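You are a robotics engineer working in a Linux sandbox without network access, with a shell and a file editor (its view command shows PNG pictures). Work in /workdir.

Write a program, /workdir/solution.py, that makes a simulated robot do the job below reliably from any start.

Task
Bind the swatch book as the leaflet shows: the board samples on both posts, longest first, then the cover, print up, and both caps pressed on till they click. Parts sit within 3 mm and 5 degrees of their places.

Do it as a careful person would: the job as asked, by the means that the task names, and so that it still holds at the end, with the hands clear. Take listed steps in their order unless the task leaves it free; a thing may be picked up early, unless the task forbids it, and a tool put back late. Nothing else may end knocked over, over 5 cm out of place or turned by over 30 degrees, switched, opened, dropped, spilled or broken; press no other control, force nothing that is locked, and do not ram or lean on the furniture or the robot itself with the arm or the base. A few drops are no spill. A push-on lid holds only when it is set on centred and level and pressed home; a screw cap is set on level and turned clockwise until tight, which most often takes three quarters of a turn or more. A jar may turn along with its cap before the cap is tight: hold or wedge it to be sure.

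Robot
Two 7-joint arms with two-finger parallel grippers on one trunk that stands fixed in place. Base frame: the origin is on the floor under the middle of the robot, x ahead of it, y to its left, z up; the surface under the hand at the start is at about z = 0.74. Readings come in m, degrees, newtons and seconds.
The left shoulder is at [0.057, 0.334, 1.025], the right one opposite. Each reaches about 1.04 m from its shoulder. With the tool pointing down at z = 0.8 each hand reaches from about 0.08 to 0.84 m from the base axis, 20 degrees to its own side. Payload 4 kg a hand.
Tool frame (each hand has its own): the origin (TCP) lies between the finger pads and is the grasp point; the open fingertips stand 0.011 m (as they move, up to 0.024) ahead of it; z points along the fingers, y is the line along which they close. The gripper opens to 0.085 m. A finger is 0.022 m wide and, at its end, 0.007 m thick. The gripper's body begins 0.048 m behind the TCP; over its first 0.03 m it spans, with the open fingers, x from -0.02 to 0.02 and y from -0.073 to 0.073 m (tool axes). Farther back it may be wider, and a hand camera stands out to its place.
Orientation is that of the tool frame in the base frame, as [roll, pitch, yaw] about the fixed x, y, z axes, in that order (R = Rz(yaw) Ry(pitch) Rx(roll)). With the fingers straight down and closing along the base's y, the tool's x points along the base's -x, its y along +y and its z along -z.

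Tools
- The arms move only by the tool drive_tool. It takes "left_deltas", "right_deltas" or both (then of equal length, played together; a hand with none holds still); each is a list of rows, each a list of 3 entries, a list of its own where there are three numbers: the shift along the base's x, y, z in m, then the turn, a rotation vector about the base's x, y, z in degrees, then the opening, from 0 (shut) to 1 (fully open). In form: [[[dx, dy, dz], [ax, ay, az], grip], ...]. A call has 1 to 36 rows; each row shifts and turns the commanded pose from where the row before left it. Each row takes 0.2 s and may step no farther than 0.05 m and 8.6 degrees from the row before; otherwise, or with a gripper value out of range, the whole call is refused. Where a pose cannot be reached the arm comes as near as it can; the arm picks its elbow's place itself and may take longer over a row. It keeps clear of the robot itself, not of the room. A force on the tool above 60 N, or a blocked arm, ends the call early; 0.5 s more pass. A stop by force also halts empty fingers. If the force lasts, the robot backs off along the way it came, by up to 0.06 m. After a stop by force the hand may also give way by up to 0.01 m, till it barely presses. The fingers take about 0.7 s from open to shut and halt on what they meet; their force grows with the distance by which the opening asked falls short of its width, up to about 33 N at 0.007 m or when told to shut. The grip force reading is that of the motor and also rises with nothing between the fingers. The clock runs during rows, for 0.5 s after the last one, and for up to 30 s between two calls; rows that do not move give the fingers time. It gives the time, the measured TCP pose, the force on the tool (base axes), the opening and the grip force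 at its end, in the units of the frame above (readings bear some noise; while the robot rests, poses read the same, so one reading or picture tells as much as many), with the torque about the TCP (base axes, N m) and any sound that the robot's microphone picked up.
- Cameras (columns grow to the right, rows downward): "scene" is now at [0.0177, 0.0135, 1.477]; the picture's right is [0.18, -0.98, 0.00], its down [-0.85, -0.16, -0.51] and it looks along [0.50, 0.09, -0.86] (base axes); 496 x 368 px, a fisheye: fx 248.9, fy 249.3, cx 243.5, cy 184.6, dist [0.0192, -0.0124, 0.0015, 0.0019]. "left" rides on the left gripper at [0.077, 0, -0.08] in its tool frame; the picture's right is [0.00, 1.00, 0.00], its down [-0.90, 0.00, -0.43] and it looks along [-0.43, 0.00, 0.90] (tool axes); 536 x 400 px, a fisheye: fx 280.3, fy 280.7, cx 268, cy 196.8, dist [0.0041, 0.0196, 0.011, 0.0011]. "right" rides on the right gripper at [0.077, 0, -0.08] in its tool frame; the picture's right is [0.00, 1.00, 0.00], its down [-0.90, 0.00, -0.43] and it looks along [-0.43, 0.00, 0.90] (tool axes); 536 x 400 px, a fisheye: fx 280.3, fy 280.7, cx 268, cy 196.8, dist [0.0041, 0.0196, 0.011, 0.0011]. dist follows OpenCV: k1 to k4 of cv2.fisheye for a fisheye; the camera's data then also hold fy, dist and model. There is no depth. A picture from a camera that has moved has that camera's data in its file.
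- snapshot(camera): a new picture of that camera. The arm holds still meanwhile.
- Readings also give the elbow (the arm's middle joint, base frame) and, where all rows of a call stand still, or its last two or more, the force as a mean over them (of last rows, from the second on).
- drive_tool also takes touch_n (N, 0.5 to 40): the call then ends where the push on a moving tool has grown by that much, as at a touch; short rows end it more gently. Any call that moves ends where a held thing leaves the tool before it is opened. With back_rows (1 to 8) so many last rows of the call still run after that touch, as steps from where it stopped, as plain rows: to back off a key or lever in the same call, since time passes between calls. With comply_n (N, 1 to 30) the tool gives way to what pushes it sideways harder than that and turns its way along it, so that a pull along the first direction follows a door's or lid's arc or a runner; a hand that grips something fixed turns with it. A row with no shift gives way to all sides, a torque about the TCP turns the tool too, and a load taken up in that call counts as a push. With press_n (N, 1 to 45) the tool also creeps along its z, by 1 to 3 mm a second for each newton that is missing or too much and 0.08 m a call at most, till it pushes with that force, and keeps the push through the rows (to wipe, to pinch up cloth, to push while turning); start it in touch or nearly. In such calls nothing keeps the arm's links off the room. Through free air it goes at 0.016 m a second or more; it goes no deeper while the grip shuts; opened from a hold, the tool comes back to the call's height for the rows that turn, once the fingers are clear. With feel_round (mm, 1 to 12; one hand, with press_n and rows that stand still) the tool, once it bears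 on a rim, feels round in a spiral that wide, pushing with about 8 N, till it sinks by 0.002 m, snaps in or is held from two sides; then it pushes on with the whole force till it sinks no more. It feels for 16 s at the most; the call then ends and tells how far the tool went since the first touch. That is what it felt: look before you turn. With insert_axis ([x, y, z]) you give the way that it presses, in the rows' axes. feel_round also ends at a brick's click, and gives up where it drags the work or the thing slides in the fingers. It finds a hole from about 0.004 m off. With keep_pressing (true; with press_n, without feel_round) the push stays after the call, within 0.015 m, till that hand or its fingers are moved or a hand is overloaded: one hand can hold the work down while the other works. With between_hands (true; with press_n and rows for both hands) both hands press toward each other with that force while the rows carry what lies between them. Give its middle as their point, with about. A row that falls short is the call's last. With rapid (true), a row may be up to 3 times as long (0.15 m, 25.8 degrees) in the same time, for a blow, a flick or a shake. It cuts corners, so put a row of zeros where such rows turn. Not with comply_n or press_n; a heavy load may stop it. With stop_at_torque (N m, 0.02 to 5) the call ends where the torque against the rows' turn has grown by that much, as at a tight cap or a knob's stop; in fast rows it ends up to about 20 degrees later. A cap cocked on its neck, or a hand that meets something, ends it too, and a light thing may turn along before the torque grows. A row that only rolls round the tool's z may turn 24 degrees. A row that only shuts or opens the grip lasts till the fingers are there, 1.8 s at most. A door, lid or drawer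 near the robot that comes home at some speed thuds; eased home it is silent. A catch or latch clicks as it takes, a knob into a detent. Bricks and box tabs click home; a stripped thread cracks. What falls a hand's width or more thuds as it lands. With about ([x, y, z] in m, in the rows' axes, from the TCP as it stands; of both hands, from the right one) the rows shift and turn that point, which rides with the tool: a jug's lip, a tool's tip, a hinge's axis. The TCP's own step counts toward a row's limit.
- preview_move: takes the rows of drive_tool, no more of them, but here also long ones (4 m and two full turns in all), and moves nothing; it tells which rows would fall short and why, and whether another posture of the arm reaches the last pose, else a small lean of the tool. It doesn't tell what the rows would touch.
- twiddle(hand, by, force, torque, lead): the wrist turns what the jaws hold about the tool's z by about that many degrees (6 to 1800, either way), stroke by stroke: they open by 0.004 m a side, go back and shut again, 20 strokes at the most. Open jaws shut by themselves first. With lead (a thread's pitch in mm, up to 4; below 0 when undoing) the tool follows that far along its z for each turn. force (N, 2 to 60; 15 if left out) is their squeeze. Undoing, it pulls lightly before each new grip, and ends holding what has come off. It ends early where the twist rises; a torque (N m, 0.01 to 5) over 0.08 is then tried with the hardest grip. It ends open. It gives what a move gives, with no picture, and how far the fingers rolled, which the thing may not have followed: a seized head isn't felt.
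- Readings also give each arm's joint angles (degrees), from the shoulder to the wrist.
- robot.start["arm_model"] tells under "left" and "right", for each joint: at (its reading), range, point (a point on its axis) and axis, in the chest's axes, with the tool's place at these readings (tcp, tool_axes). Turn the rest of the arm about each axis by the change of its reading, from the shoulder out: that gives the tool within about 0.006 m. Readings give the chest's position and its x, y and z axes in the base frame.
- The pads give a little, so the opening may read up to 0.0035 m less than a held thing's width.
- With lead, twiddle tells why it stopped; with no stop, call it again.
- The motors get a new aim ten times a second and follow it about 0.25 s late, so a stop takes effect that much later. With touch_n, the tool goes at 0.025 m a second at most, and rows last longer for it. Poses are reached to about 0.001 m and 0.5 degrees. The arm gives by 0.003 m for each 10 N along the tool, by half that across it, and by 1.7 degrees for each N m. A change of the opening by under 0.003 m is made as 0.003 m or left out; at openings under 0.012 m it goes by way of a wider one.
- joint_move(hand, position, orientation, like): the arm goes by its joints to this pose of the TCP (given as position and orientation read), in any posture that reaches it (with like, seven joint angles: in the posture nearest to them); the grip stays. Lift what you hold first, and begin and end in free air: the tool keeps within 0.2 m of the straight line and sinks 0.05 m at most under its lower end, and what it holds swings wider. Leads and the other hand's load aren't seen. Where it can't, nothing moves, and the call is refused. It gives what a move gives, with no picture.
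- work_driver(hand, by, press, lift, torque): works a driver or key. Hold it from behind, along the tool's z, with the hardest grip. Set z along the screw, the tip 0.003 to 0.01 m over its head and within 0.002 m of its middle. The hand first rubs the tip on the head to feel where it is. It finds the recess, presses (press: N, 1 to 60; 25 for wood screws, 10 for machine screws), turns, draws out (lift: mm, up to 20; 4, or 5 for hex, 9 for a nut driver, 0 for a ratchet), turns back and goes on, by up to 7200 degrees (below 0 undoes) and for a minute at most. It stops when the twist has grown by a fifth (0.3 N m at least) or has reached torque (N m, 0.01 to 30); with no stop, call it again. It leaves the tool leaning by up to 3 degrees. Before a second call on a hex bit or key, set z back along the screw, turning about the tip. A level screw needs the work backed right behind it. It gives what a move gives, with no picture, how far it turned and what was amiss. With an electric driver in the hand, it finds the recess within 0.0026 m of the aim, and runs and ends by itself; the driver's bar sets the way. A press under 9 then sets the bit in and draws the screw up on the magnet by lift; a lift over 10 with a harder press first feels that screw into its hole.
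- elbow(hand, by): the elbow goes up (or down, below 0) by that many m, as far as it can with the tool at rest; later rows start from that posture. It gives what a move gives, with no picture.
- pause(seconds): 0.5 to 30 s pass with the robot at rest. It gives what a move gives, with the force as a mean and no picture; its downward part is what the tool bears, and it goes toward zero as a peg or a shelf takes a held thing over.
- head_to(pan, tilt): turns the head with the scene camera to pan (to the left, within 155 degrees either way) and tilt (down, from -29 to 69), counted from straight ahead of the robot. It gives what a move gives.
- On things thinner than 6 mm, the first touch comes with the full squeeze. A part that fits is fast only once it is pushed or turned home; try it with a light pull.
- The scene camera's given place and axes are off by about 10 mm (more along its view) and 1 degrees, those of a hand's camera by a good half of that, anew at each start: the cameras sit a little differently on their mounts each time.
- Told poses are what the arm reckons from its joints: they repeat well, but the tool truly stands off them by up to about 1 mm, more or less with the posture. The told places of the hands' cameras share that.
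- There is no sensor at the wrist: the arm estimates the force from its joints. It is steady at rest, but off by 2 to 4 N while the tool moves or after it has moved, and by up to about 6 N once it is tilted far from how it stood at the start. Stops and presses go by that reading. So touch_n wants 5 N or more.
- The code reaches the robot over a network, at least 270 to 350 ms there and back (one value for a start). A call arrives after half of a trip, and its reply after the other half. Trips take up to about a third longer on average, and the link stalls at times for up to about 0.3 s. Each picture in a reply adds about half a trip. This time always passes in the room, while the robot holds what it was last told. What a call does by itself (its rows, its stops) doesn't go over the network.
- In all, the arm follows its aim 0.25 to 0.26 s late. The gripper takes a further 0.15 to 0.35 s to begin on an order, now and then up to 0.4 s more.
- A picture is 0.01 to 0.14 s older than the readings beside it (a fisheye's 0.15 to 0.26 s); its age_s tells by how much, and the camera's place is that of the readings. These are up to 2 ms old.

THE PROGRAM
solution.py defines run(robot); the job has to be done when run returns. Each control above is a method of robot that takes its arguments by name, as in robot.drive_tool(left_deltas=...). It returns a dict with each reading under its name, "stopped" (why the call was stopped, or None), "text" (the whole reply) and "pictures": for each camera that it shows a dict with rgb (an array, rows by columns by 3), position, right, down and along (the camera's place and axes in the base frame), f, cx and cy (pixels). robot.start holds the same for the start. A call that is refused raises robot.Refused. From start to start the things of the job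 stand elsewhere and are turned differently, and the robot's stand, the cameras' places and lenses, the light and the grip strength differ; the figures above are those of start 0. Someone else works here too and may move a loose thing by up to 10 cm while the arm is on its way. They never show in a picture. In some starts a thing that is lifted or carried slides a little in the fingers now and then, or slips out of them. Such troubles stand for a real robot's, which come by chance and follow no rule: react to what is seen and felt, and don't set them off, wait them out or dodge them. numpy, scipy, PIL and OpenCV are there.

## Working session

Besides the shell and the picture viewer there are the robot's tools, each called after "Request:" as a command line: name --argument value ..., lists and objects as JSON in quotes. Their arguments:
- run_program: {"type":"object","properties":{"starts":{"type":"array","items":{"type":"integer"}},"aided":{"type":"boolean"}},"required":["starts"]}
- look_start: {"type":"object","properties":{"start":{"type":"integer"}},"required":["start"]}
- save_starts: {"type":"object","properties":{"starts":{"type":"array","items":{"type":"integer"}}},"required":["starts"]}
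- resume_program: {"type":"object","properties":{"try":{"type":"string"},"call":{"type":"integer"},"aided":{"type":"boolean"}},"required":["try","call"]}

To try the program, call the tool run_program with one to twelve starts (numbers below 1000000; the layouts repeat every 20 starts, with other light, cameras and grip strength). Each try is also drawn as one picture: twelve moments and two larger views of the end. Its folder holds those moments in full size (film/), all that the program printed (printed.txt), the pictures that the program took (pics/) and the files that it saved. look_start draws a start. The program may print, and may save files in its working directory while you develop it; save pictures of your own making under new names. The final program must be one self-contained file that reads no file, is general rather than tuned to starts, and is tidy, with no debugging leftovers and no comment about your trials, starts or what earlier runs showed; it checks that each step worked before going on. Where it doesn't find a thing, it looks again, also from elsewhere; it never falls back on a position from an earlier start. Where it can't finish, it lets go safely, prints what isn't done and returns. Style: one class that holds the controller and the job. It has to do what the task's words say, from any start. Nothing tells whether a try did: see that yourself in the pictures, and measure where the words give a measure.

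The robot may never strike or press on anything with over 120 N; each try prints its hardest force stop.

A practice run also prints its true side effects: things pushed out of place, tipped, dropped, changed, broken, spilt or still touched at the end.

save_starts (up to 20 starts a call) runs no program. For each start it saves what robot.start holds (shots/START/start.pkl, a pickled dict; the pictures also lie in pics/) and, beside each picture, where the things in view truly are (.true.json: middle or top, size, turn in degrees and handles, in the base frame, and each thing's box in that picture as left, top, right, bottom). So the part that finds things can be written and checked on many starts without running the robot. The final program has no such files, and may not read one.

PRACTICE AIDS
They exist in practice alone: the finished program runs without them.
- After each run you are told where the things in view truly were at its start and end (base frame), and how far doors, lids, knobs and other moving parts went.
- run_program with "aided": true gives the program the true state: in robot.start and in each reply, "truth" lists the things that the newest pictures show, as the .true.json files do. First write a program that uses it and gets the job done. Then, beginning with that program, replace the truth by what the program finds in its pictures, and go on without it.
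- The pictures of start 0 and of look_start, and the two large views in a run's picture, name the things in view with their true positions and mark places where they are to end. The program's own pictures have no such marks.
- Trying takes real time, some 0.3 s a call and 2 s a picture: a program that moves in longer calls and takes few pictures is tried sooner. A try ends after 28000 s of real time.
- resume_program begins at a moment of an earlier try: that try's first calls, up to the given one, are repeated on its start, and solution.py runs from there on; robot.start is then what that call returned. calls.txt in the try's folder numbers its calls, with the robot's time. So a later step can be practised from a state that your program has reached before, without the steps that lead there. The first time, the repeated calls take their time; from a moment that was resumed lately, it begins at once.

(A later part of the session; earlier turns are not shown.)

View /workdir/runs/008_start6/film.png

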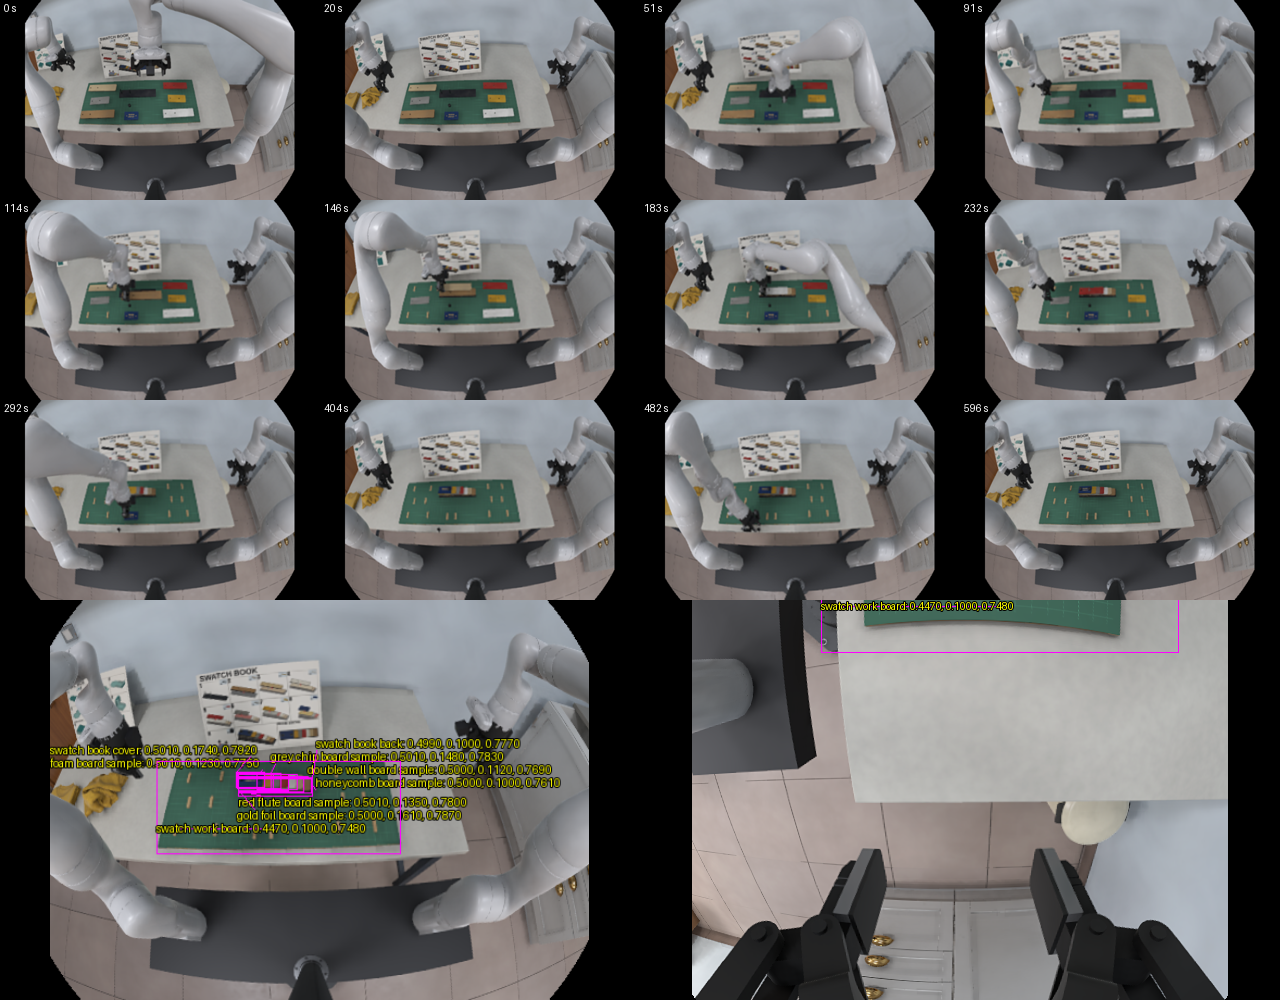

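```bash
cd /workdir; ls; ls runs; cat dev/mk.sh; wc -l dev/p1_vision.py dev/p2_job.py dev/p3_dev.py; cat dev/p1_vision.py
```

```text
dev
pics
runs
shots
solution.py
start0
002_start0
003_start0
004_start0
005_start0
006_start10
006_start11
006_start6
007_start14
007_start2
007_start6
008_start1
008_start11
008_start6
#!/bin/sh
# mk.sh final | dev [extra.py]
cd /workdir
if [ "$1" = final ]; then cat dev/p1_vision.py dev/p2_job.py > solution.py; else cat dev/p1_vision.py dev/p2_job.py dev/p3_dev.py $2 > solution.py; fi
python3 -c "import solution" && wc -l solution.py
  592 dev/p1_vision.py
  667 dev/p2_job.py
   58 dev/p3_dev.py
 1317 total
"""Bind the swatch book: six board samples and the cover onto two posts, then two caps.

Lengths are in metres and poses are 4 x 4 matrices in the base frame. The frame of a board or of
the back lies on its underside, midway between the holes or posts, with x toward the far end. The
frame of a cap lies at its middle, with z from the open end to the dome.
"""
from collections import namedtuple
from types import SimpleNamespace

import cv2
import numpy as np
from numpy.linalg import inv, norm
from scipy.spatial.transform import Rotation


# ---------------------------------------------------------------- poses

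def frame(position=(0, 0, 0), rotation=np.eye(3)):
    pose = np.eye(4)
    pose[:3, :3], pose[:3, 3] = rotation, position
    return pose


def shift(x=0.0, y=0.0, z=0.0):
    return frame((x, y, z))


def turn(x=0.0, y=0.0, z=0.0):
    """The turn by a rotation vector in degrees."""
    return nudge(np.radians([0, 0, 0, x, y, z]))


def nudge(step):
    """The pose for a shift and a rotation vector in radians."""
    return frame(step[:3], cv2.Rodrigues(np.array(step[3:6], float))[0])


def apply(pose, points):
    return np.asarray(points) @ pose[:3, :3].T + pose[:3, 3]


def unit(vectors):
    return vectors / (norm(vectors, axis=-1, keepdims=True) + 1e-12)


def heading(pose):
    return np.degrees(np.arctan2(pose[1, 0], pose[0, 0]))


def lean(pose):
    """Degrees between a pose's z and straight up."""
    return np.degrees(np.arccos(np.clip(pose[2, 2], -1, 1)))


def level(pose, height=None):
    """The same place and heading, lying flat."""
    return shift(*pose[:2, 3], pose[2, 3] if height is None else height) @ turn(z=heading(pose))


def at_height(pose, height):
    return shift(z=height - pose[2, 3]) @ pose


def about(point, motion):
    """The same turn, made about a point."""
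    return frame(point) @ motion @ inv(frame(point))


def turn_between(a, b):
    """The rotation vector in degrees, in base axes, from one pose to another."""
    return Rotation.from_matrix(b[:3, :3] @ a[:3, :3].T).as_rotvec(degrees=True)


def close(a, b, distance, degrees=180):
    return norm(a[:3, 3] - b[:3, 3]) <= distance and norm(turn_between(a, b)) <= degrees


def pointing(position, yaw, pitch=0.0):
    """A tool pose with the fingers down. Yaw 0 has the camera toward the robot; pitch raises it."""
    return frame(position) @ turn(z=yaw) @ FINGERS_DOWN @ turn(y=pitch)


def yaw_of(tool):
    return np.degrees(np.arctan2(-tool[0, 1], tool[1, 1])) % 360


def between(a, b, step, degrees):
    """Tool poses from a on to b. The yaw never crosses 0, where the wrists' range ends."""
    yaws = yaw_of(a), yaw_of(b)
    start = turn(z=-yaws[0]) @ frame(rotation=a[:3, :3])
    tilt = turn_between(start, turn(z=-yaws[1]) @ b)
    count = int(max(norm(b[:3, 3] - a[:3, 3]) / step, (abs(yaws[1] - yaws[0]) + norm(tilt)) / degrees)) + 1
    return [frame(a[:3, 3] + part * (b - a)[:3, 3]) @ turn(z=np.interp(part, (0, 1), yaws)) @ turn(*part * tilt) @ start
            for part in np.arange(1, count + 1) / count]


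# ---------------------------------------------------------------- the kit and the gripper

# lead: from the frame's origin to the square end. colour: in a picture balanced on the mat.
Part = namedtuple("Part", "name length width thickness lead colour")
SAMPLES = [
    Part("honeycomb sample", 0.232, 0.052, 0.010, 0.042, (136, 110, 79)),
    Part("double wall sample", 0.208, 0.052, 0.007, 0.042, (156, 139, 111)),
    Part("foam sample", 0.184, 0.052, 0.005, 0.042, (191, 190, 189)),
    Part("red flute sample", 0.160, 0.052, 0.004, 0.042, (137, 49, 45)),
    Part("grey chip sample", 0.136, 0.052, 0.004, 0.042, (112, 112, 109)),
    Part("gold foil sample", 0.112, 0.052, 0.004, 0.042, (165, 130, 48)),
]
COVER = Part("cover", 0.084, 0.052, 0.005, 0.042, (42, 59, 99))
BOARDS = sorted(SAMPLES, key=lambda part: -part.length) + [COVER]
BACK = Part("back", 0.240, 0.058, 0.008, 0.046, (41, 43, 47))
MAT = Part("mat", 0.760, 0.320, 0.008, 0.380, (57, 90, 76))
CAP = Part("cap", 0.0178, 0.0178, 0.015, 0.0089, (50, 52, 55))
POSTS = (-0.028, 0.028)
POST_TOP, HOLE_RADIUS, CORNER = 0.057, 0.0037, 0.008
BORE_RADIUS, DOME = 0.0032, 0.0025
BATTEN_HEIGHT = 0.008
TABLE_HEIGHT = 0.74

FULL_GAP = 0.085
MOUNT = shift(0.0768, 0, -0.0789) @ turn(z=90) @ turn(x=-25.5)
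FINGERS_DOWN = turn(y=180)


def finger_reach(gap):
    """How far the fingertips stand ahead of the TCP at this opening."""
    return float(np.interp(gap, [0, 0.018, 0.0336, 0.043, 0.052, 0.060, 0.0685, 0.077, 0.085],
                           [0.0242, 0.0243, 0.0231, 0.0221, 0.0207, 0.0190, 0.0168, 0.0140, 0.0106]))


def solid(part, pose, height=None):
    """A part's bounding box: its pose, lowest corner and highest corner."""
    low = np.array([-part.lead, -part.width / 2, 0])
    return pose, low, low + [part.length, part.width, height or part.thickness]


def gripper_boxes(tool, gap):
    """Boxes round the fingertips, finger backs, links and body."""
    tip, half = finger_reach(gap), gap / 2
    boxes = [(tool, np.array([-0.02, -0.073, -0.078]), np.array([0.02, 0.073, -0.048]))]
    for width, inner, outer, near, far in ((0.011, half, half + 0.008, tip - 0.014, tip),
                                           (0.011, half, half + 0.016, tip - 0.032, tip - 0.014),
                                           (0.019, half - 0.002, min(half + 0.042, 0.073), -0.048, tip - 0.032)):
        boxes.append((tool, np.array([-width, inner, near]), np.array([width, outer, far])))
        boxes.append((tool, np.array([-width, -outer, near]), np.array([width, -inner, far])))
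    return boxes


def leaflet_box(mat):
    """The space behind the mat where the leaflet leans."""
    return mat @ shift(y=MAT.width / 2 + 0.02) @ turn(x=-27), np.array([-0.6, 0, -0.2]), np.array([0.6, 0.5, 0.3])


def gripper_skin(gap):
    """Points all over the fingers, body, camera and wrist, in the tool's frame."""
    boxes = [box[1:] for box in gripper_boxes(np.eye(4), gap)]
    boxes += [((0.02, -0.025, -0.12), (0.1, 0.025, -0.065)), ((-0.045, -0.045, -0.3), (0.045, 0.045, -0.078))]
    return np.vstack([np.reshape(np.meshgrid(*np.linspace(low, high, 4).T), (3, -1)).T for low, high in boxes])


def distance_to(box, points):
    """From the nearest of the points to a box; below 0 inside it."""
    pose, low, high = box
    beyond = abs(apply(inv(pose), points) - (low + high) / 2) - (high - low) / 2
    return (norm(np.maximum(beyond, 0), axis=1) + np.minimum(beyond.max(1), 0)).min()


# ---------------------------------------------------------------- pictures

def tone(rgb):
    """Log brightness, red over green, and blue over green."""
    log = np.log(np.maximum(rgb, 0) + 10.0)
    return np.stack([log.mean(-1), log[..., 0] - log[..., 1], log[..., 2] - log[..., 1]], -1)


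def likeness(rgb, colour, shading=0.22):
    """From 0 to 1: how well the pixels match a colour, allowing for so much shading."""
    wanted = tone(np.array(colour, float))
    spread = 0.07 + 0.12 * norm(wanted[1:])
    return np.exp(-0.5 * (((tone(rgb) - wanted) / [shading, spread, spread]) ** 2).sum(-1))


def make_view(picture, error, gap=None):
    """A picture, balanced on the mat's green. error is that camera's shared mount and lens error."""
    rgb = cv2.GaussianBlur(picture["rgb"].astype(np.float32), (0, 0), 0.5)
    green = (rgb[..., 1] > 1.25 * rgb[..., 0]) & (rgb[..., 1] > 1.05 * rgb[..., 2]) & (rgb[..., 1] > 40)
    if green.sum() > 1500:
        rgb *= MAT.colour / np.median(rgb[green], axis=0)
    axes = Rotation.from_matrix(np.array([picture["right"], picture["down"], picture["along"]]).T)
    camera = frame(picture["position"], axes.as_matrix())
    tool = camera @ inv(MOUNT)
    return SimpleNamespace(rgb=rgb, camera=camera, tool=tool, gap=gap, error=error,
                           focal=np.array([picture["f"], picture.get("fy", picture["f"])]),
                           centre=np.array([picture["cx"], picture["cy"]]),
                           dist=np.array(picture.get("dist", np.zeros(4))),
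                           blockers=[] if gap is None else gripper_boxes(tool, gap))


def eye(view):
    return (view.camera @ nudge(view.error))[:3, 3]


def project(view, points, error=None):
    error = view.error if error is None else error
    camera = view.camera @ nudge(error)
    local = (points - camera[:3, 3]) @ camera[:3, :3]
    radius = np.hypot(local[..., 0], local[..., 1]) + 1e-12
    angle = np.arctan2(radius, local[..., 2])
    bent = angle * np.polyval([*view.dist[::-1], 1], angle ** 2)
    return local[..., :2] * (bent / radius)[..., None] * view.focal * (1 + error[6]) + view.centre + error[7:9]


def pixels(view, spots):
    """The colours at picture places of any shape."""
    flat = spots.reshape(len(spots), -1, 2).astype(np.float32)
    rgb = cv2.remap(view.rgb, flat[..., 0], flat[..., 1], cv2.INTER_CUBIC, borderMode=cv2.BORDER_REPLICATE)
    return rgb.reshape(*spots.shape[:-1], 3)


def in_sight(view, points, blockers=(), margin=0.0015):
    """Which points lie in the picture with neither the gripper nor one of the boxes before them."""
    spots = project(view, points)
    clear = ((spots > 4) & (spots < np.array(view.rgb.shape[1::-1]) - 5)).all(-1)
    for pose, low, high in [*view.blockers, *blockers]:
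        start = apply(inv(pose), eye(view))
        way = apply(inv(pose), points) - start + 1e-12
        a, b = (low - margin - start) / way, (high + margin - start) / way
        enters, leaves = np.minimum(a, b).max(-1), np.maximum(a, b).min(-1)
        clear &= (enters > leaves) | (enters > 1) | (leaves < 0)
    return clear


def overhead(view, middle, half, step, blockers=()):
    """The level square round a point as seen from above: its points, colours and what is in sight."""
    steps = np.arange(-round(half / step), round(half / step) + 1) * step
    points = np.asarray(middle) + np.stack([*np.meshgrid(steps, steps), np.zeros((len(steps),) * 2)], -1)
    return points, pixels(view, project(view, points)), in_sight(view, points, blockers)


# ---------------------------------------------------------------- outlines

def stroke(start, end, spacing):
    """Points and tangents along a straight edge."""
    start, end = np.array(start, float), np.array(end, float)
    count = max(2, int(norm(end - start) / spacing))
    return start + np.outer((np.arange(count) + 0.5) / count, end - start), np.tile(unit(end - start), (count, 1))


def circle(radius, height, count):
    angles = np.arange(count) * 2 * np.pi / count
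    return np.c_[radius * np.cos(angles), radius * np.sin(angles), np.full(count, height)]


def rim(radius, height, x=0.0, count=20):
    """Points and tangents round a hole, clockwise from above."""
    points = circle(radius, height, count)
    return points + [x, 0, 0], unit(np.cross(points, [0, 0, 1]))


def cap_outline(pose, view):
    """A cap's silhouette, and the rims within it that face the camera."""
    radius, half, camera = CAP.width / 2, CAP.thickness / 2, apply(inv(pose), eye(view))
    cloud = np.vstack([circle(radius, -half, 32), circle(radius, half - DOME, 32),
                       circle(0.7 * radius, half - DOME / 2, 24), circle(0.3 * radius, half - DOME / 10, 8)])
    ring = cloud[cv2.convexHull(project(view, apply(pose, cloud)).astype(np.float32), clockwise=True,
                                returnPoints=False)[:, 0]]
    ring = np.vstack([ring, ring[:1]])
    run = np.r_[0, np.cumsum(norm(np.diff(project(view, apply(pose, ring)), axis=0), axis=1))]
    marks = (np.arange(48) + 0.5) / 48 * run[-1]
    points = np.stack([np.interp(marks, run, ring[:, axis]) for axis in range(3)], -1)
    edges = [(points, unit(np.diff(ring, axis=0))[np.searchsorted(run, marks) - 1])]
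    if abs(unit(camera)[2]) > 0.4:
        points, tangents = rim(radius, half - DOME if camera[2] > 0 else -half, count=36)
        before_wall = unit(points * [1, 1, 0]) @ unit(camera) > 0.25
        edges.append((points[before_wall], tangents[before_wall]))
        if camera[2] < 0:
            edges.append(rim(BORE_RADIUS, -half, count=12))
    points, tangents = map(np.vstack, zip(*edges))
    return points, tangents, np.zeros(len(points)), np.arange(len(points)) >= len(marks)


def outline(part, pose, view):
    """A part's edges in its own frame, each running with the part on its left as the camera sees it.

    Gives points, tangents, the height of the side wall that blurs each edge, and which are rims.
    """
    if part is CAP:
        return cap_outline(pose, view)
    camera = apply(inv(pose), eye(view))
    near, far, side, top = -part.lead, part.length - part.lead, part.width / 2, part.thickness
    cut = CORNER if part in BOARDS else 0.002
    spacing = 0.006 if part is MAT else 0.003
    arc = circle(CORNER, top, 24) + [far - CORNER, 0, 0]
    corners = [(arc[[k, k + 1, k + 2]] + [0, way * (side - CORNER), 0], unit(arc[k + 1:k + 4] - arc[k - 1:k + 2]))
               for k, way in ((2, 1), (20, -1)) if part in BOARDS]
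    points, tangents = map(np.vstack, zip(
        stroke((near + 0.002, -side, top), (far - cut, -side, top), spacing),
        stroke((far, cut - side, top), (far, side - cut, top), spacing / 1.5),
        stroke((far - cut, side, top), (near + 0.002, side, top), spacing),
        stroke((near, side - 0.002, top), (near, 0.002 - side, top), spacing / 1.5),
        *corners))
    wall = top * (((camera - points) * np.cross(tangents, [0, 0, 1])).sum(1) > 0)
    if part is MAT:
        wall *= 0
    if part is BACK:
        points[:, 2] -= wall
        wall *= 0
    points[:, 2] -= wall / 2
    on_rim = np.zeros(len(points), bool)
    if part in BOARDS:
        for x in POSTS:
            more, ways = rim(HOLE_RADIUS, top, x)
            points, tangents = np.vstack([points, more]), np.vstack([tangents, ways])
            wall, on_rim = np.r_[wall, np.zeros(len(more))], np.r_[on_rim, np.ones(len(more), bool)]
    return points, tangents, wall, on_rim


def find_edges(part, pose, view, reach, blockers=()):
    """Look for a part's edges within reach of where the pose puts them."""
    points, tangents, wall, on_rim = outline(part, pose, view)
    world = apply(pose, points)
    keep = in_sight(view, world, blockers)
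    if keep.sum() < 6:
        return None
    total = len(points)
    points, tangents, wall, on_rim, world = (a[keep] for a in (points, tangents, wall, on_rim, world))
    spots = project(view, world)
    along = unit(project(view, apply(pose, points + 1e-4 * tangents)) - spots)
    outward = along[:, ::-1] * [-1, 1]
    blur = abs(((project(view, world + np.outer(wall / 2, pose[:3, 2])) - spots) * outward).sum(1))
    scale = view.focal[0] / norm(world - eye(view), axis=1)
    width = np.maximum(np.where(on_rim, min(reach, 0.003), reach) * scale, 1.5) + blur
    count = int(np.ceil(2 * width.max())) + 6
    offsets = np.arange(-count, count + 1) / 2
    profile = pixels(view, spots[:, None, None] + offsets[None, :, None, None] * outward[:, None, None]
                     + np.array([-0.8, 0, 0.8])[None, None, :, None] * along[:, None, None]).mean(2)
    slope = norm(profile[:, 2:] - profile[:, :-2], axis=2)
    inside, outside, offsets = profile[:, :-10], profile[:, 10:], offsets[5:-5]
    before, here, after = slope[:, 3:-5], slope[:, 4:-4], slope[:, 5:-3]
    lighter, redder, _ = np.moveaxis(tone(outside) - tone(inside), -1, 0)
    if part is CAP:
        fits = on_rim[:, None] | (inside.mean(-1) < 110) & ((lighter > 0.15) | (redder < -0.1))
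    elif part is BACK:
        fits = (inside.mean(-1) < 95) & (tone(inside)[..., 1] > -0.25) & (redder < -0.08)
    else:
        fits = likeness(inside, part.colour, 0.4)
    merit = (fits > 0.08) * (here >= before) * (here >= after) * (here > 3) * np.sqrt(here * fits)
    merit *= np.exp(-0.5 * (offsets / width[:, None]) ** 2) * (abs(offsets) <= width[:, None] + 0.5)
    rows, best = np.arange(len(spots)), merit.argmax(1)
    before, here, after = before[rows, best], here[rows, best], after[rows, best]
    offset = offsets[best] + 0.25 * np.clip((after - before) / (2 * here - before - after + 1e-6), -1, 1)
    return SimpleNamespace(view=view, points=points, spots=spots + offset[:, None] * outward, outward=outward,
                           found=merit[rows, best] > 0, blur=blur, on_rim=on_rim, scale=scale, share=len(points) / total)


def misfit(edges, pose, error=None):
    """Pixels from the posed outline to the edges that were found."""
    return ((project(edges.view, apply(pose, edges.points), error) - edges.spots) * edges.outward).sum(1)


def adjust(blocks, start, spread, reach, rounds=3):
    """Robust Gauss-Newton round zero. A block is (edges, its unknowns, misfit as their function)."""
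    values, free = start.copy(), spread > 0
    for _ in range(rounds):
        normal, pull = np.diag(1 / np.where(free, spread, 1) ** 2), -values / np.where(free, spread, 1) ** 2
        for edges, unknowns, function in blocks:
            residual = function(values[unknowns])
            slopes = np.zeros((len(residual), len(unknowns)))
            for column in np.flatnonzero(free[unknowns]):
                slopes[:, column] = (function(values[unknowns] + 1e-6 * (np.arange(len(unknowns)) == column)) - residual) / 1e-6
            tolerance = np.maximum(0.4, reach * edges.scale / 3) + edges.blur
            weights = edges.found / (1 + (residual / tolerance) ** 2) / (tolerance + 0.2) ** 2
            normal[np.ix_(unknowns, unknowns)] += slopes.T @ (slopes * weights[:, None])
            pull[unknowns] -= slopes.T @ (weights * residual)
        values += np.linalg.solve(normal, pull)
    return values


def fit(part, guess, views, reach, rise=0.001, tilt=0.0, blockers=()):
    """Fit a part's pose to its edges in the views, each of which may be a little off on its own.

    reach is how far off the guess may be; rise and tilt (degrees) are how far its height and lean
    may give. Gives the pose, the share of the edges and of the rims in sight that agree with it,
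    the share of the outline that is in sight, and the mean miss in pixels.
    """
    def posed(values):
        return shift(*values[6:]) @ guess @ nudge(values[:6])

    spread = np.r_[reach, reach, rise, np.radians([tilt, tilt]), 0 if part is CAP else reach / 0.04,
                   np.full(3 * len(views), 0.0005 if len(views) > 1 else 0)]
    values = np.zeros(len(spread))
    for width in [reach / 1.8 ** k for k in range(8) if reach / 1.8 ** k > 0.0008] + [0.0006]:
        blocks = []
        for index, view in enumerate(views):
            unknowns = np.r_[:6, 6 + 3 * index:9 + 3 * index]
            edges = find_edges(part, posed(values[unknowns]), view, width, blockers)
            if edges:
                blocks.append((edges, unknowns, lambda values, edges=edges: misfit(edges, posed(values))))
        values = adjust(blocks, values, spread, width)
    found = SimpleNamespace(pose=posed(values[:6]), edges=0.0, rims=0.0, seen=0.0, miss=9.0, traces=[b[0] for b in blocks])
    if blocks:
        misses = np.concatenate([np.where(edges.found, abs(function(values[unknowns])) - 1.2 * edges.blur, 9)
                                 for edges, unknowns, function in blocks]).clip(0, 1.5)
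        on_rim = np.concatenate([edges.on_rim for edges in found.traces])
        found.edges = (misses[~on_rim] < 0.9).sum() / max((~on_rim).sum(), 1)
        found.rims = (misses[on_rim] < 0.9).sum() / max(on_rim.sum(), 16)
        found.seen, found.miss = max(edges.share for edges in found.traces), misses.mean()
    return found


def calibrate(sightings):
    """The mount and lens error of one camera that best reconciles what several of its views show.

    A sighting is a part, its pose at rest, and its edges in one view. Also gives the share of the
    edges that agree in the end.
    """
    spread = [0.005] * 3 + [0.012] * 3 + [0.005, 1.5, 1.5, 0.0007]
    slots, blocks = {}, []

    def slot(key, widths):
        if key not in slots:
            slots[key] = len(spread) + np.arange(len(widths))
            spread.extend(widths)
        return slots[key]

    for part, pose, edges in sightings:
        unknowns = np.r_[:10, slot(part, [0.03, 0.03, 0.0002, 0, 0, 0.1]), slot(id(edges.view), [0.0003] * 3 + [0.0008] * 3)]

        def function(values, edges=edges, pose=pose):
            slack = edges.view.tool @ nudge(values[16:]) @ inv(edges.view.tool)
            return misfit(edges, slack @ shift(z=values[9]) @ pose @ nudge(values[10:16]), values[:9])

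        blocks.append((edges, unknowns, function))
    values = np.zeros(len(spread))
    for reach in (0.03, 0.003, 0.0006):
        values = adjust(blocks, values, np.array(spread), reach)
    errors = [(abs(function(values[unknowns])) - 1.2 * edges.blur)[edges.found] for edges, unknowns, function in blocks]
    return values[:9], np.mean(np.concatenate(errors) < 0.9)


# ---------------------------------------------------------------- searching

def candidates(part, view, middle, half, blockers=(), count=3):
    """Likely level poses for a part in the square round middle, which is at the height of its top."""
    step = 0.003
    points, rgb, clear = overhead(view, middle, half, step, blockers)
    match = np.clip(4 * likeness(rgb, part.colour) - 1, -1, 1) * clear
    if (match > 0).sum() * step ** 2 < 0.25 * part.length * part.width:
        return []
    layers = np.dstack([match, tone(rgb)[..., 0], clear]).astype(np.float32)
    size, long, wide = len(match), round(part.length / step), round(part.width / step)
    padded = int(size * 1.42) | 1
    options = []
    for angle in range(0, 180, 4):
        warp = cv2.getRotationMatrix2D(((size - 1) / 2,) * 2, angle, 1)
        warp[:, 2] += (padded - size) / 2
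        match, light, known = cv2.split(cv2.warpAffine(layers, warp, (padded, padded)))
        score = cv2.blur(match, (long | 1, (wide - 2) | 1))
        for axis, span, run in ((0, wide, (long | 1, 1)), (1, long, (1, wide | 1))):
            ahead, behind = np.roll(np.dstack([light, match, known]), -1, axis), np.roll(np.dstack([light, match, known]), 1, axis)
            jump = np.maximum(abs(ahead - behind)[..., 0] / 0.15, abs(ahead - behind)[..., 1] / 1.5)
            border = cv2.blur((np.minimum(jump, 1) - 0.4) * ahead[..., 2] * behind[..., 2], run)
            score += 0.25 * (np.roll(border, round(span / 2), axis) + np.roll(border, -round(span / 2), axis))
        for _ in range(2):
            _, peak, _, spot = cv2.minMaxLoc(score)
            offset = cv2.invertAffineTransform(warp) @ [*spot, 1] * step
            options.append((peak, points[0, 0] + [*offset, -part.thickness], angle))
            cv2.circle(score, spot, wide, -1, -1)
    chosen = []
    for peak, place, angle in sorted(options, key=lambda option: -option[0]):
        if peak > 0.3 and len(chosen) < count and all(norm(place - other) > 0.03 for other, _ in chosen):
            chosen.append((place, angle))
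    return [frame(place) @ turn(z=angle + flip) @ shift(part.lead - part.length / 2)
            for place, angle in chosen for flip in (0, 180)]


def post_contrast(pose, view):
    """How strongly the posts stand out from their surroundings where this pose of the back has them."""
    axes = apply(pose, [[x, 0, z] for x in POSTS for z in np.linspace(0.025, POST_TOP - 0.002, 12)])
    clear = in_sight(view, axes)
    if not clear.any():
        return 0.0
    sideways = 0.007 * unit(np.cross(axes - eye(view), pose[:3, 2]))
    left, middle, right = (tone(pixels(view, project(view, axes + k * sideways))) for k in (-1, 0, 1))
    return float(np.minimum(norm(middle - left, axis=1), norm(middle - right, axis=1))[clear].sum() / len(axes))


def hole_contrast(part, pose, view, blockers=()):
    """How strongly the less distinct of the holes in sight stands out from the board round it."""
    contrasts = []
    for x in POSTS:
        place = pose @ shift(x, 0, part.thickness)
        if in_sight(view, place[None, :3, 3], blockers)[0]:
            hole, ring = (tone(pixels(view, project(view, apply(place, points)))) for points in (
                np.vstack([circle(0.001, 0, 6), circle(0.003, 0, 12)]), circle(0.008, 0, 16)))
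            contrasts.append(np.percentile(norm(hole - np.median(ring, axis=0), axis=1), 75))
    return min(contrasts, default=0.0)


def looks_like(part, pose, view, blockers=()):
    """Whether the face of a board at this pose is nearer in colour to that board than to any other."""
    face = apply(pose, [(x, y, part.thickness) for x in np.linspace(0.006, part.length - 0.006, 20) - part.lead
                        for y in (-0.017, 0.017)])
    clear = in_sight(view, face, blockers)
    if not clear.any():
        return False
    colour = np.median(pixels(view, project(view, face[clear])), axis=0)
    return part is max(BOARDS, key=lambda board: likeness(colour, board.colour, 0.5))


def refit(part, guess, view, blockers=()):
    """Fit a board or the bare back near a guess; None unless it convinces.

    Only its round corners tell which way the cover lies.
    """
    guesses = [guess, guess @ turn(z=180)] if part is COVER else [guess]
    found = min((fit(part, pose, [view], 0.008, rise=0.006, tilt=0 if part is BACK else 2, blockers=blockers)
                 for pose in guesses), key=lambda found: found.miss)
    if found.edges < 0.8 or found.seen < 0.3:
        return None
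    if part in BOARDS and not looks_like(part, found.pose, view, blockers):
        return None
    if part in SAMPLES and hole_contrast(part, found.pose, view, blockers) < 0.1:
        return None
    return found


def search(part, view, middle, half, blockers=()):
    """The best fit of a board or of the bare back in the square round middle, or None."""
    best, best_merit = None, 0
    for guess in candidates(part, view, middle, half, blockers):
        found = refit(part, guess, view, blockers)
        if found and found.seen > 0.55:
            proof = 4 * post_contrast(found.pose, view) if part is BACK else 1 - found.miss
            merit = (found.edges + proof) * np.sqrt(found.seen)
            if proof > 0.35 and merit > best_merit:
                best, best_merit = found, merit
    return best


def on_mat(rgb):
    return (likeness(rgb, MAT.colour, 0.5) > 0.2).astype(np.uint8)


def search_mat(view):
    """The mat's pose, with its y away from the robot, or None."""
    step = 0.004
    points, rgb, clear = overhead(view, (0.5, 0, TABLE_HEIGHT + MAT.thickness), 0.8, step)
    green = cv2.morphologyEx(on_mat(rgb) * clear, cv2.MORPH_OPEN, np.ones((3, 3)))
    count, labels, stats, _ = cv2.connectedComponentsWithStats(cv2.dilate(green, np.ones((9, 9))))
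    if count < 2:
        return None
    spots = points[(labels == 1 + stats[1:, cv2.CC_STAT_AREA].argmax()) & (green > 0)]
    middle, sides, angle = cv2.minAreaRect(spots[:, :2].astype(np.float32))
    if not np.allclose(sorted(sides), (MAT.width, MAT.length), atol=0.07):
        return None
    return shift(*middle, TABLE_HEIGHT) @ turn(z=(angle + 90 * (sides[1] > sides[0])) % 180 - 180)


def bare_spots(view, mat):
    """Places on the mat with nothing within 3 cm, those nearest to the camera first."""
    step = 0.003
    points, rgb, clear = overhead(view, at_height(view.tool, mat[2, 3] + MAT.thickness)[:3, 3], 0.3, step)
    bare = cv2.distanceTransform(cv2.medianBlur(on_mat(rgb) * clear, 3), cv2.DIST_L2, 5) * step > 0.03
    spots = points[::5, ::5][bare[::5, ::5]]
    return spots[np.argsort(norm(spots - eye(view), axis=1))]


def cap_spots(view, middle, half, blockers=()):
    """Round, dark and colourless patches of a cap's size in the square round middle, the best first."""
    step = 0.0015
    points, rgb, clear = overhead(view, middle, half, step, blockers)
    light, red, blue = np.moveaxis(tone(rgb), -1, 0)
    dark = ((light < np.log(110)) & (red > -0.22) & (red < 0.12) & (abs(blue) < 0.22)).astype(np.float32)
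    radius = np.hypot(*np.mgrid[-14:15, -14:15]) * step
    disc, ring = radius < 0.0065, (radius > 0.015) & (radius < 0.021)
    score = cv2.filter2D(dark * clear, -1, disc / disc.sum()) - cv2.filter2D(dark * clear, -1, ring / ring.sum())
    score = cv2.GaussianBlur(score, (0, 0), 1.5)
    spots = []
    while score.max() > 0.4 and len(spots) < 8:
        column, row = cv2.minMaxLoc(score)[3]
        spots.append(points[row, column])
        cv2.circle(score, (column, row), round(CAP.width / step), 0, -1)
    return spots


def fit_cap(place, views, blockers=()):
    """The best fit of a cap at about this place, however it lies."""
    lies = [(0, 0), (0, 180)] + [(yaw, 40) for yaw in range(0, 360, 90)] + [(yaw, 90) for yaw in range(0, 360, 30)]
    fits = [fit(CAP, frame(place) @ turn(z=yaw) @ turn(y=tilt), views, 0.005, rise=0.005, tilt=20, blockers=blockers)
            for yaw, tilt in lies]
    return min(fits, key=lambda found: found.miss)
```

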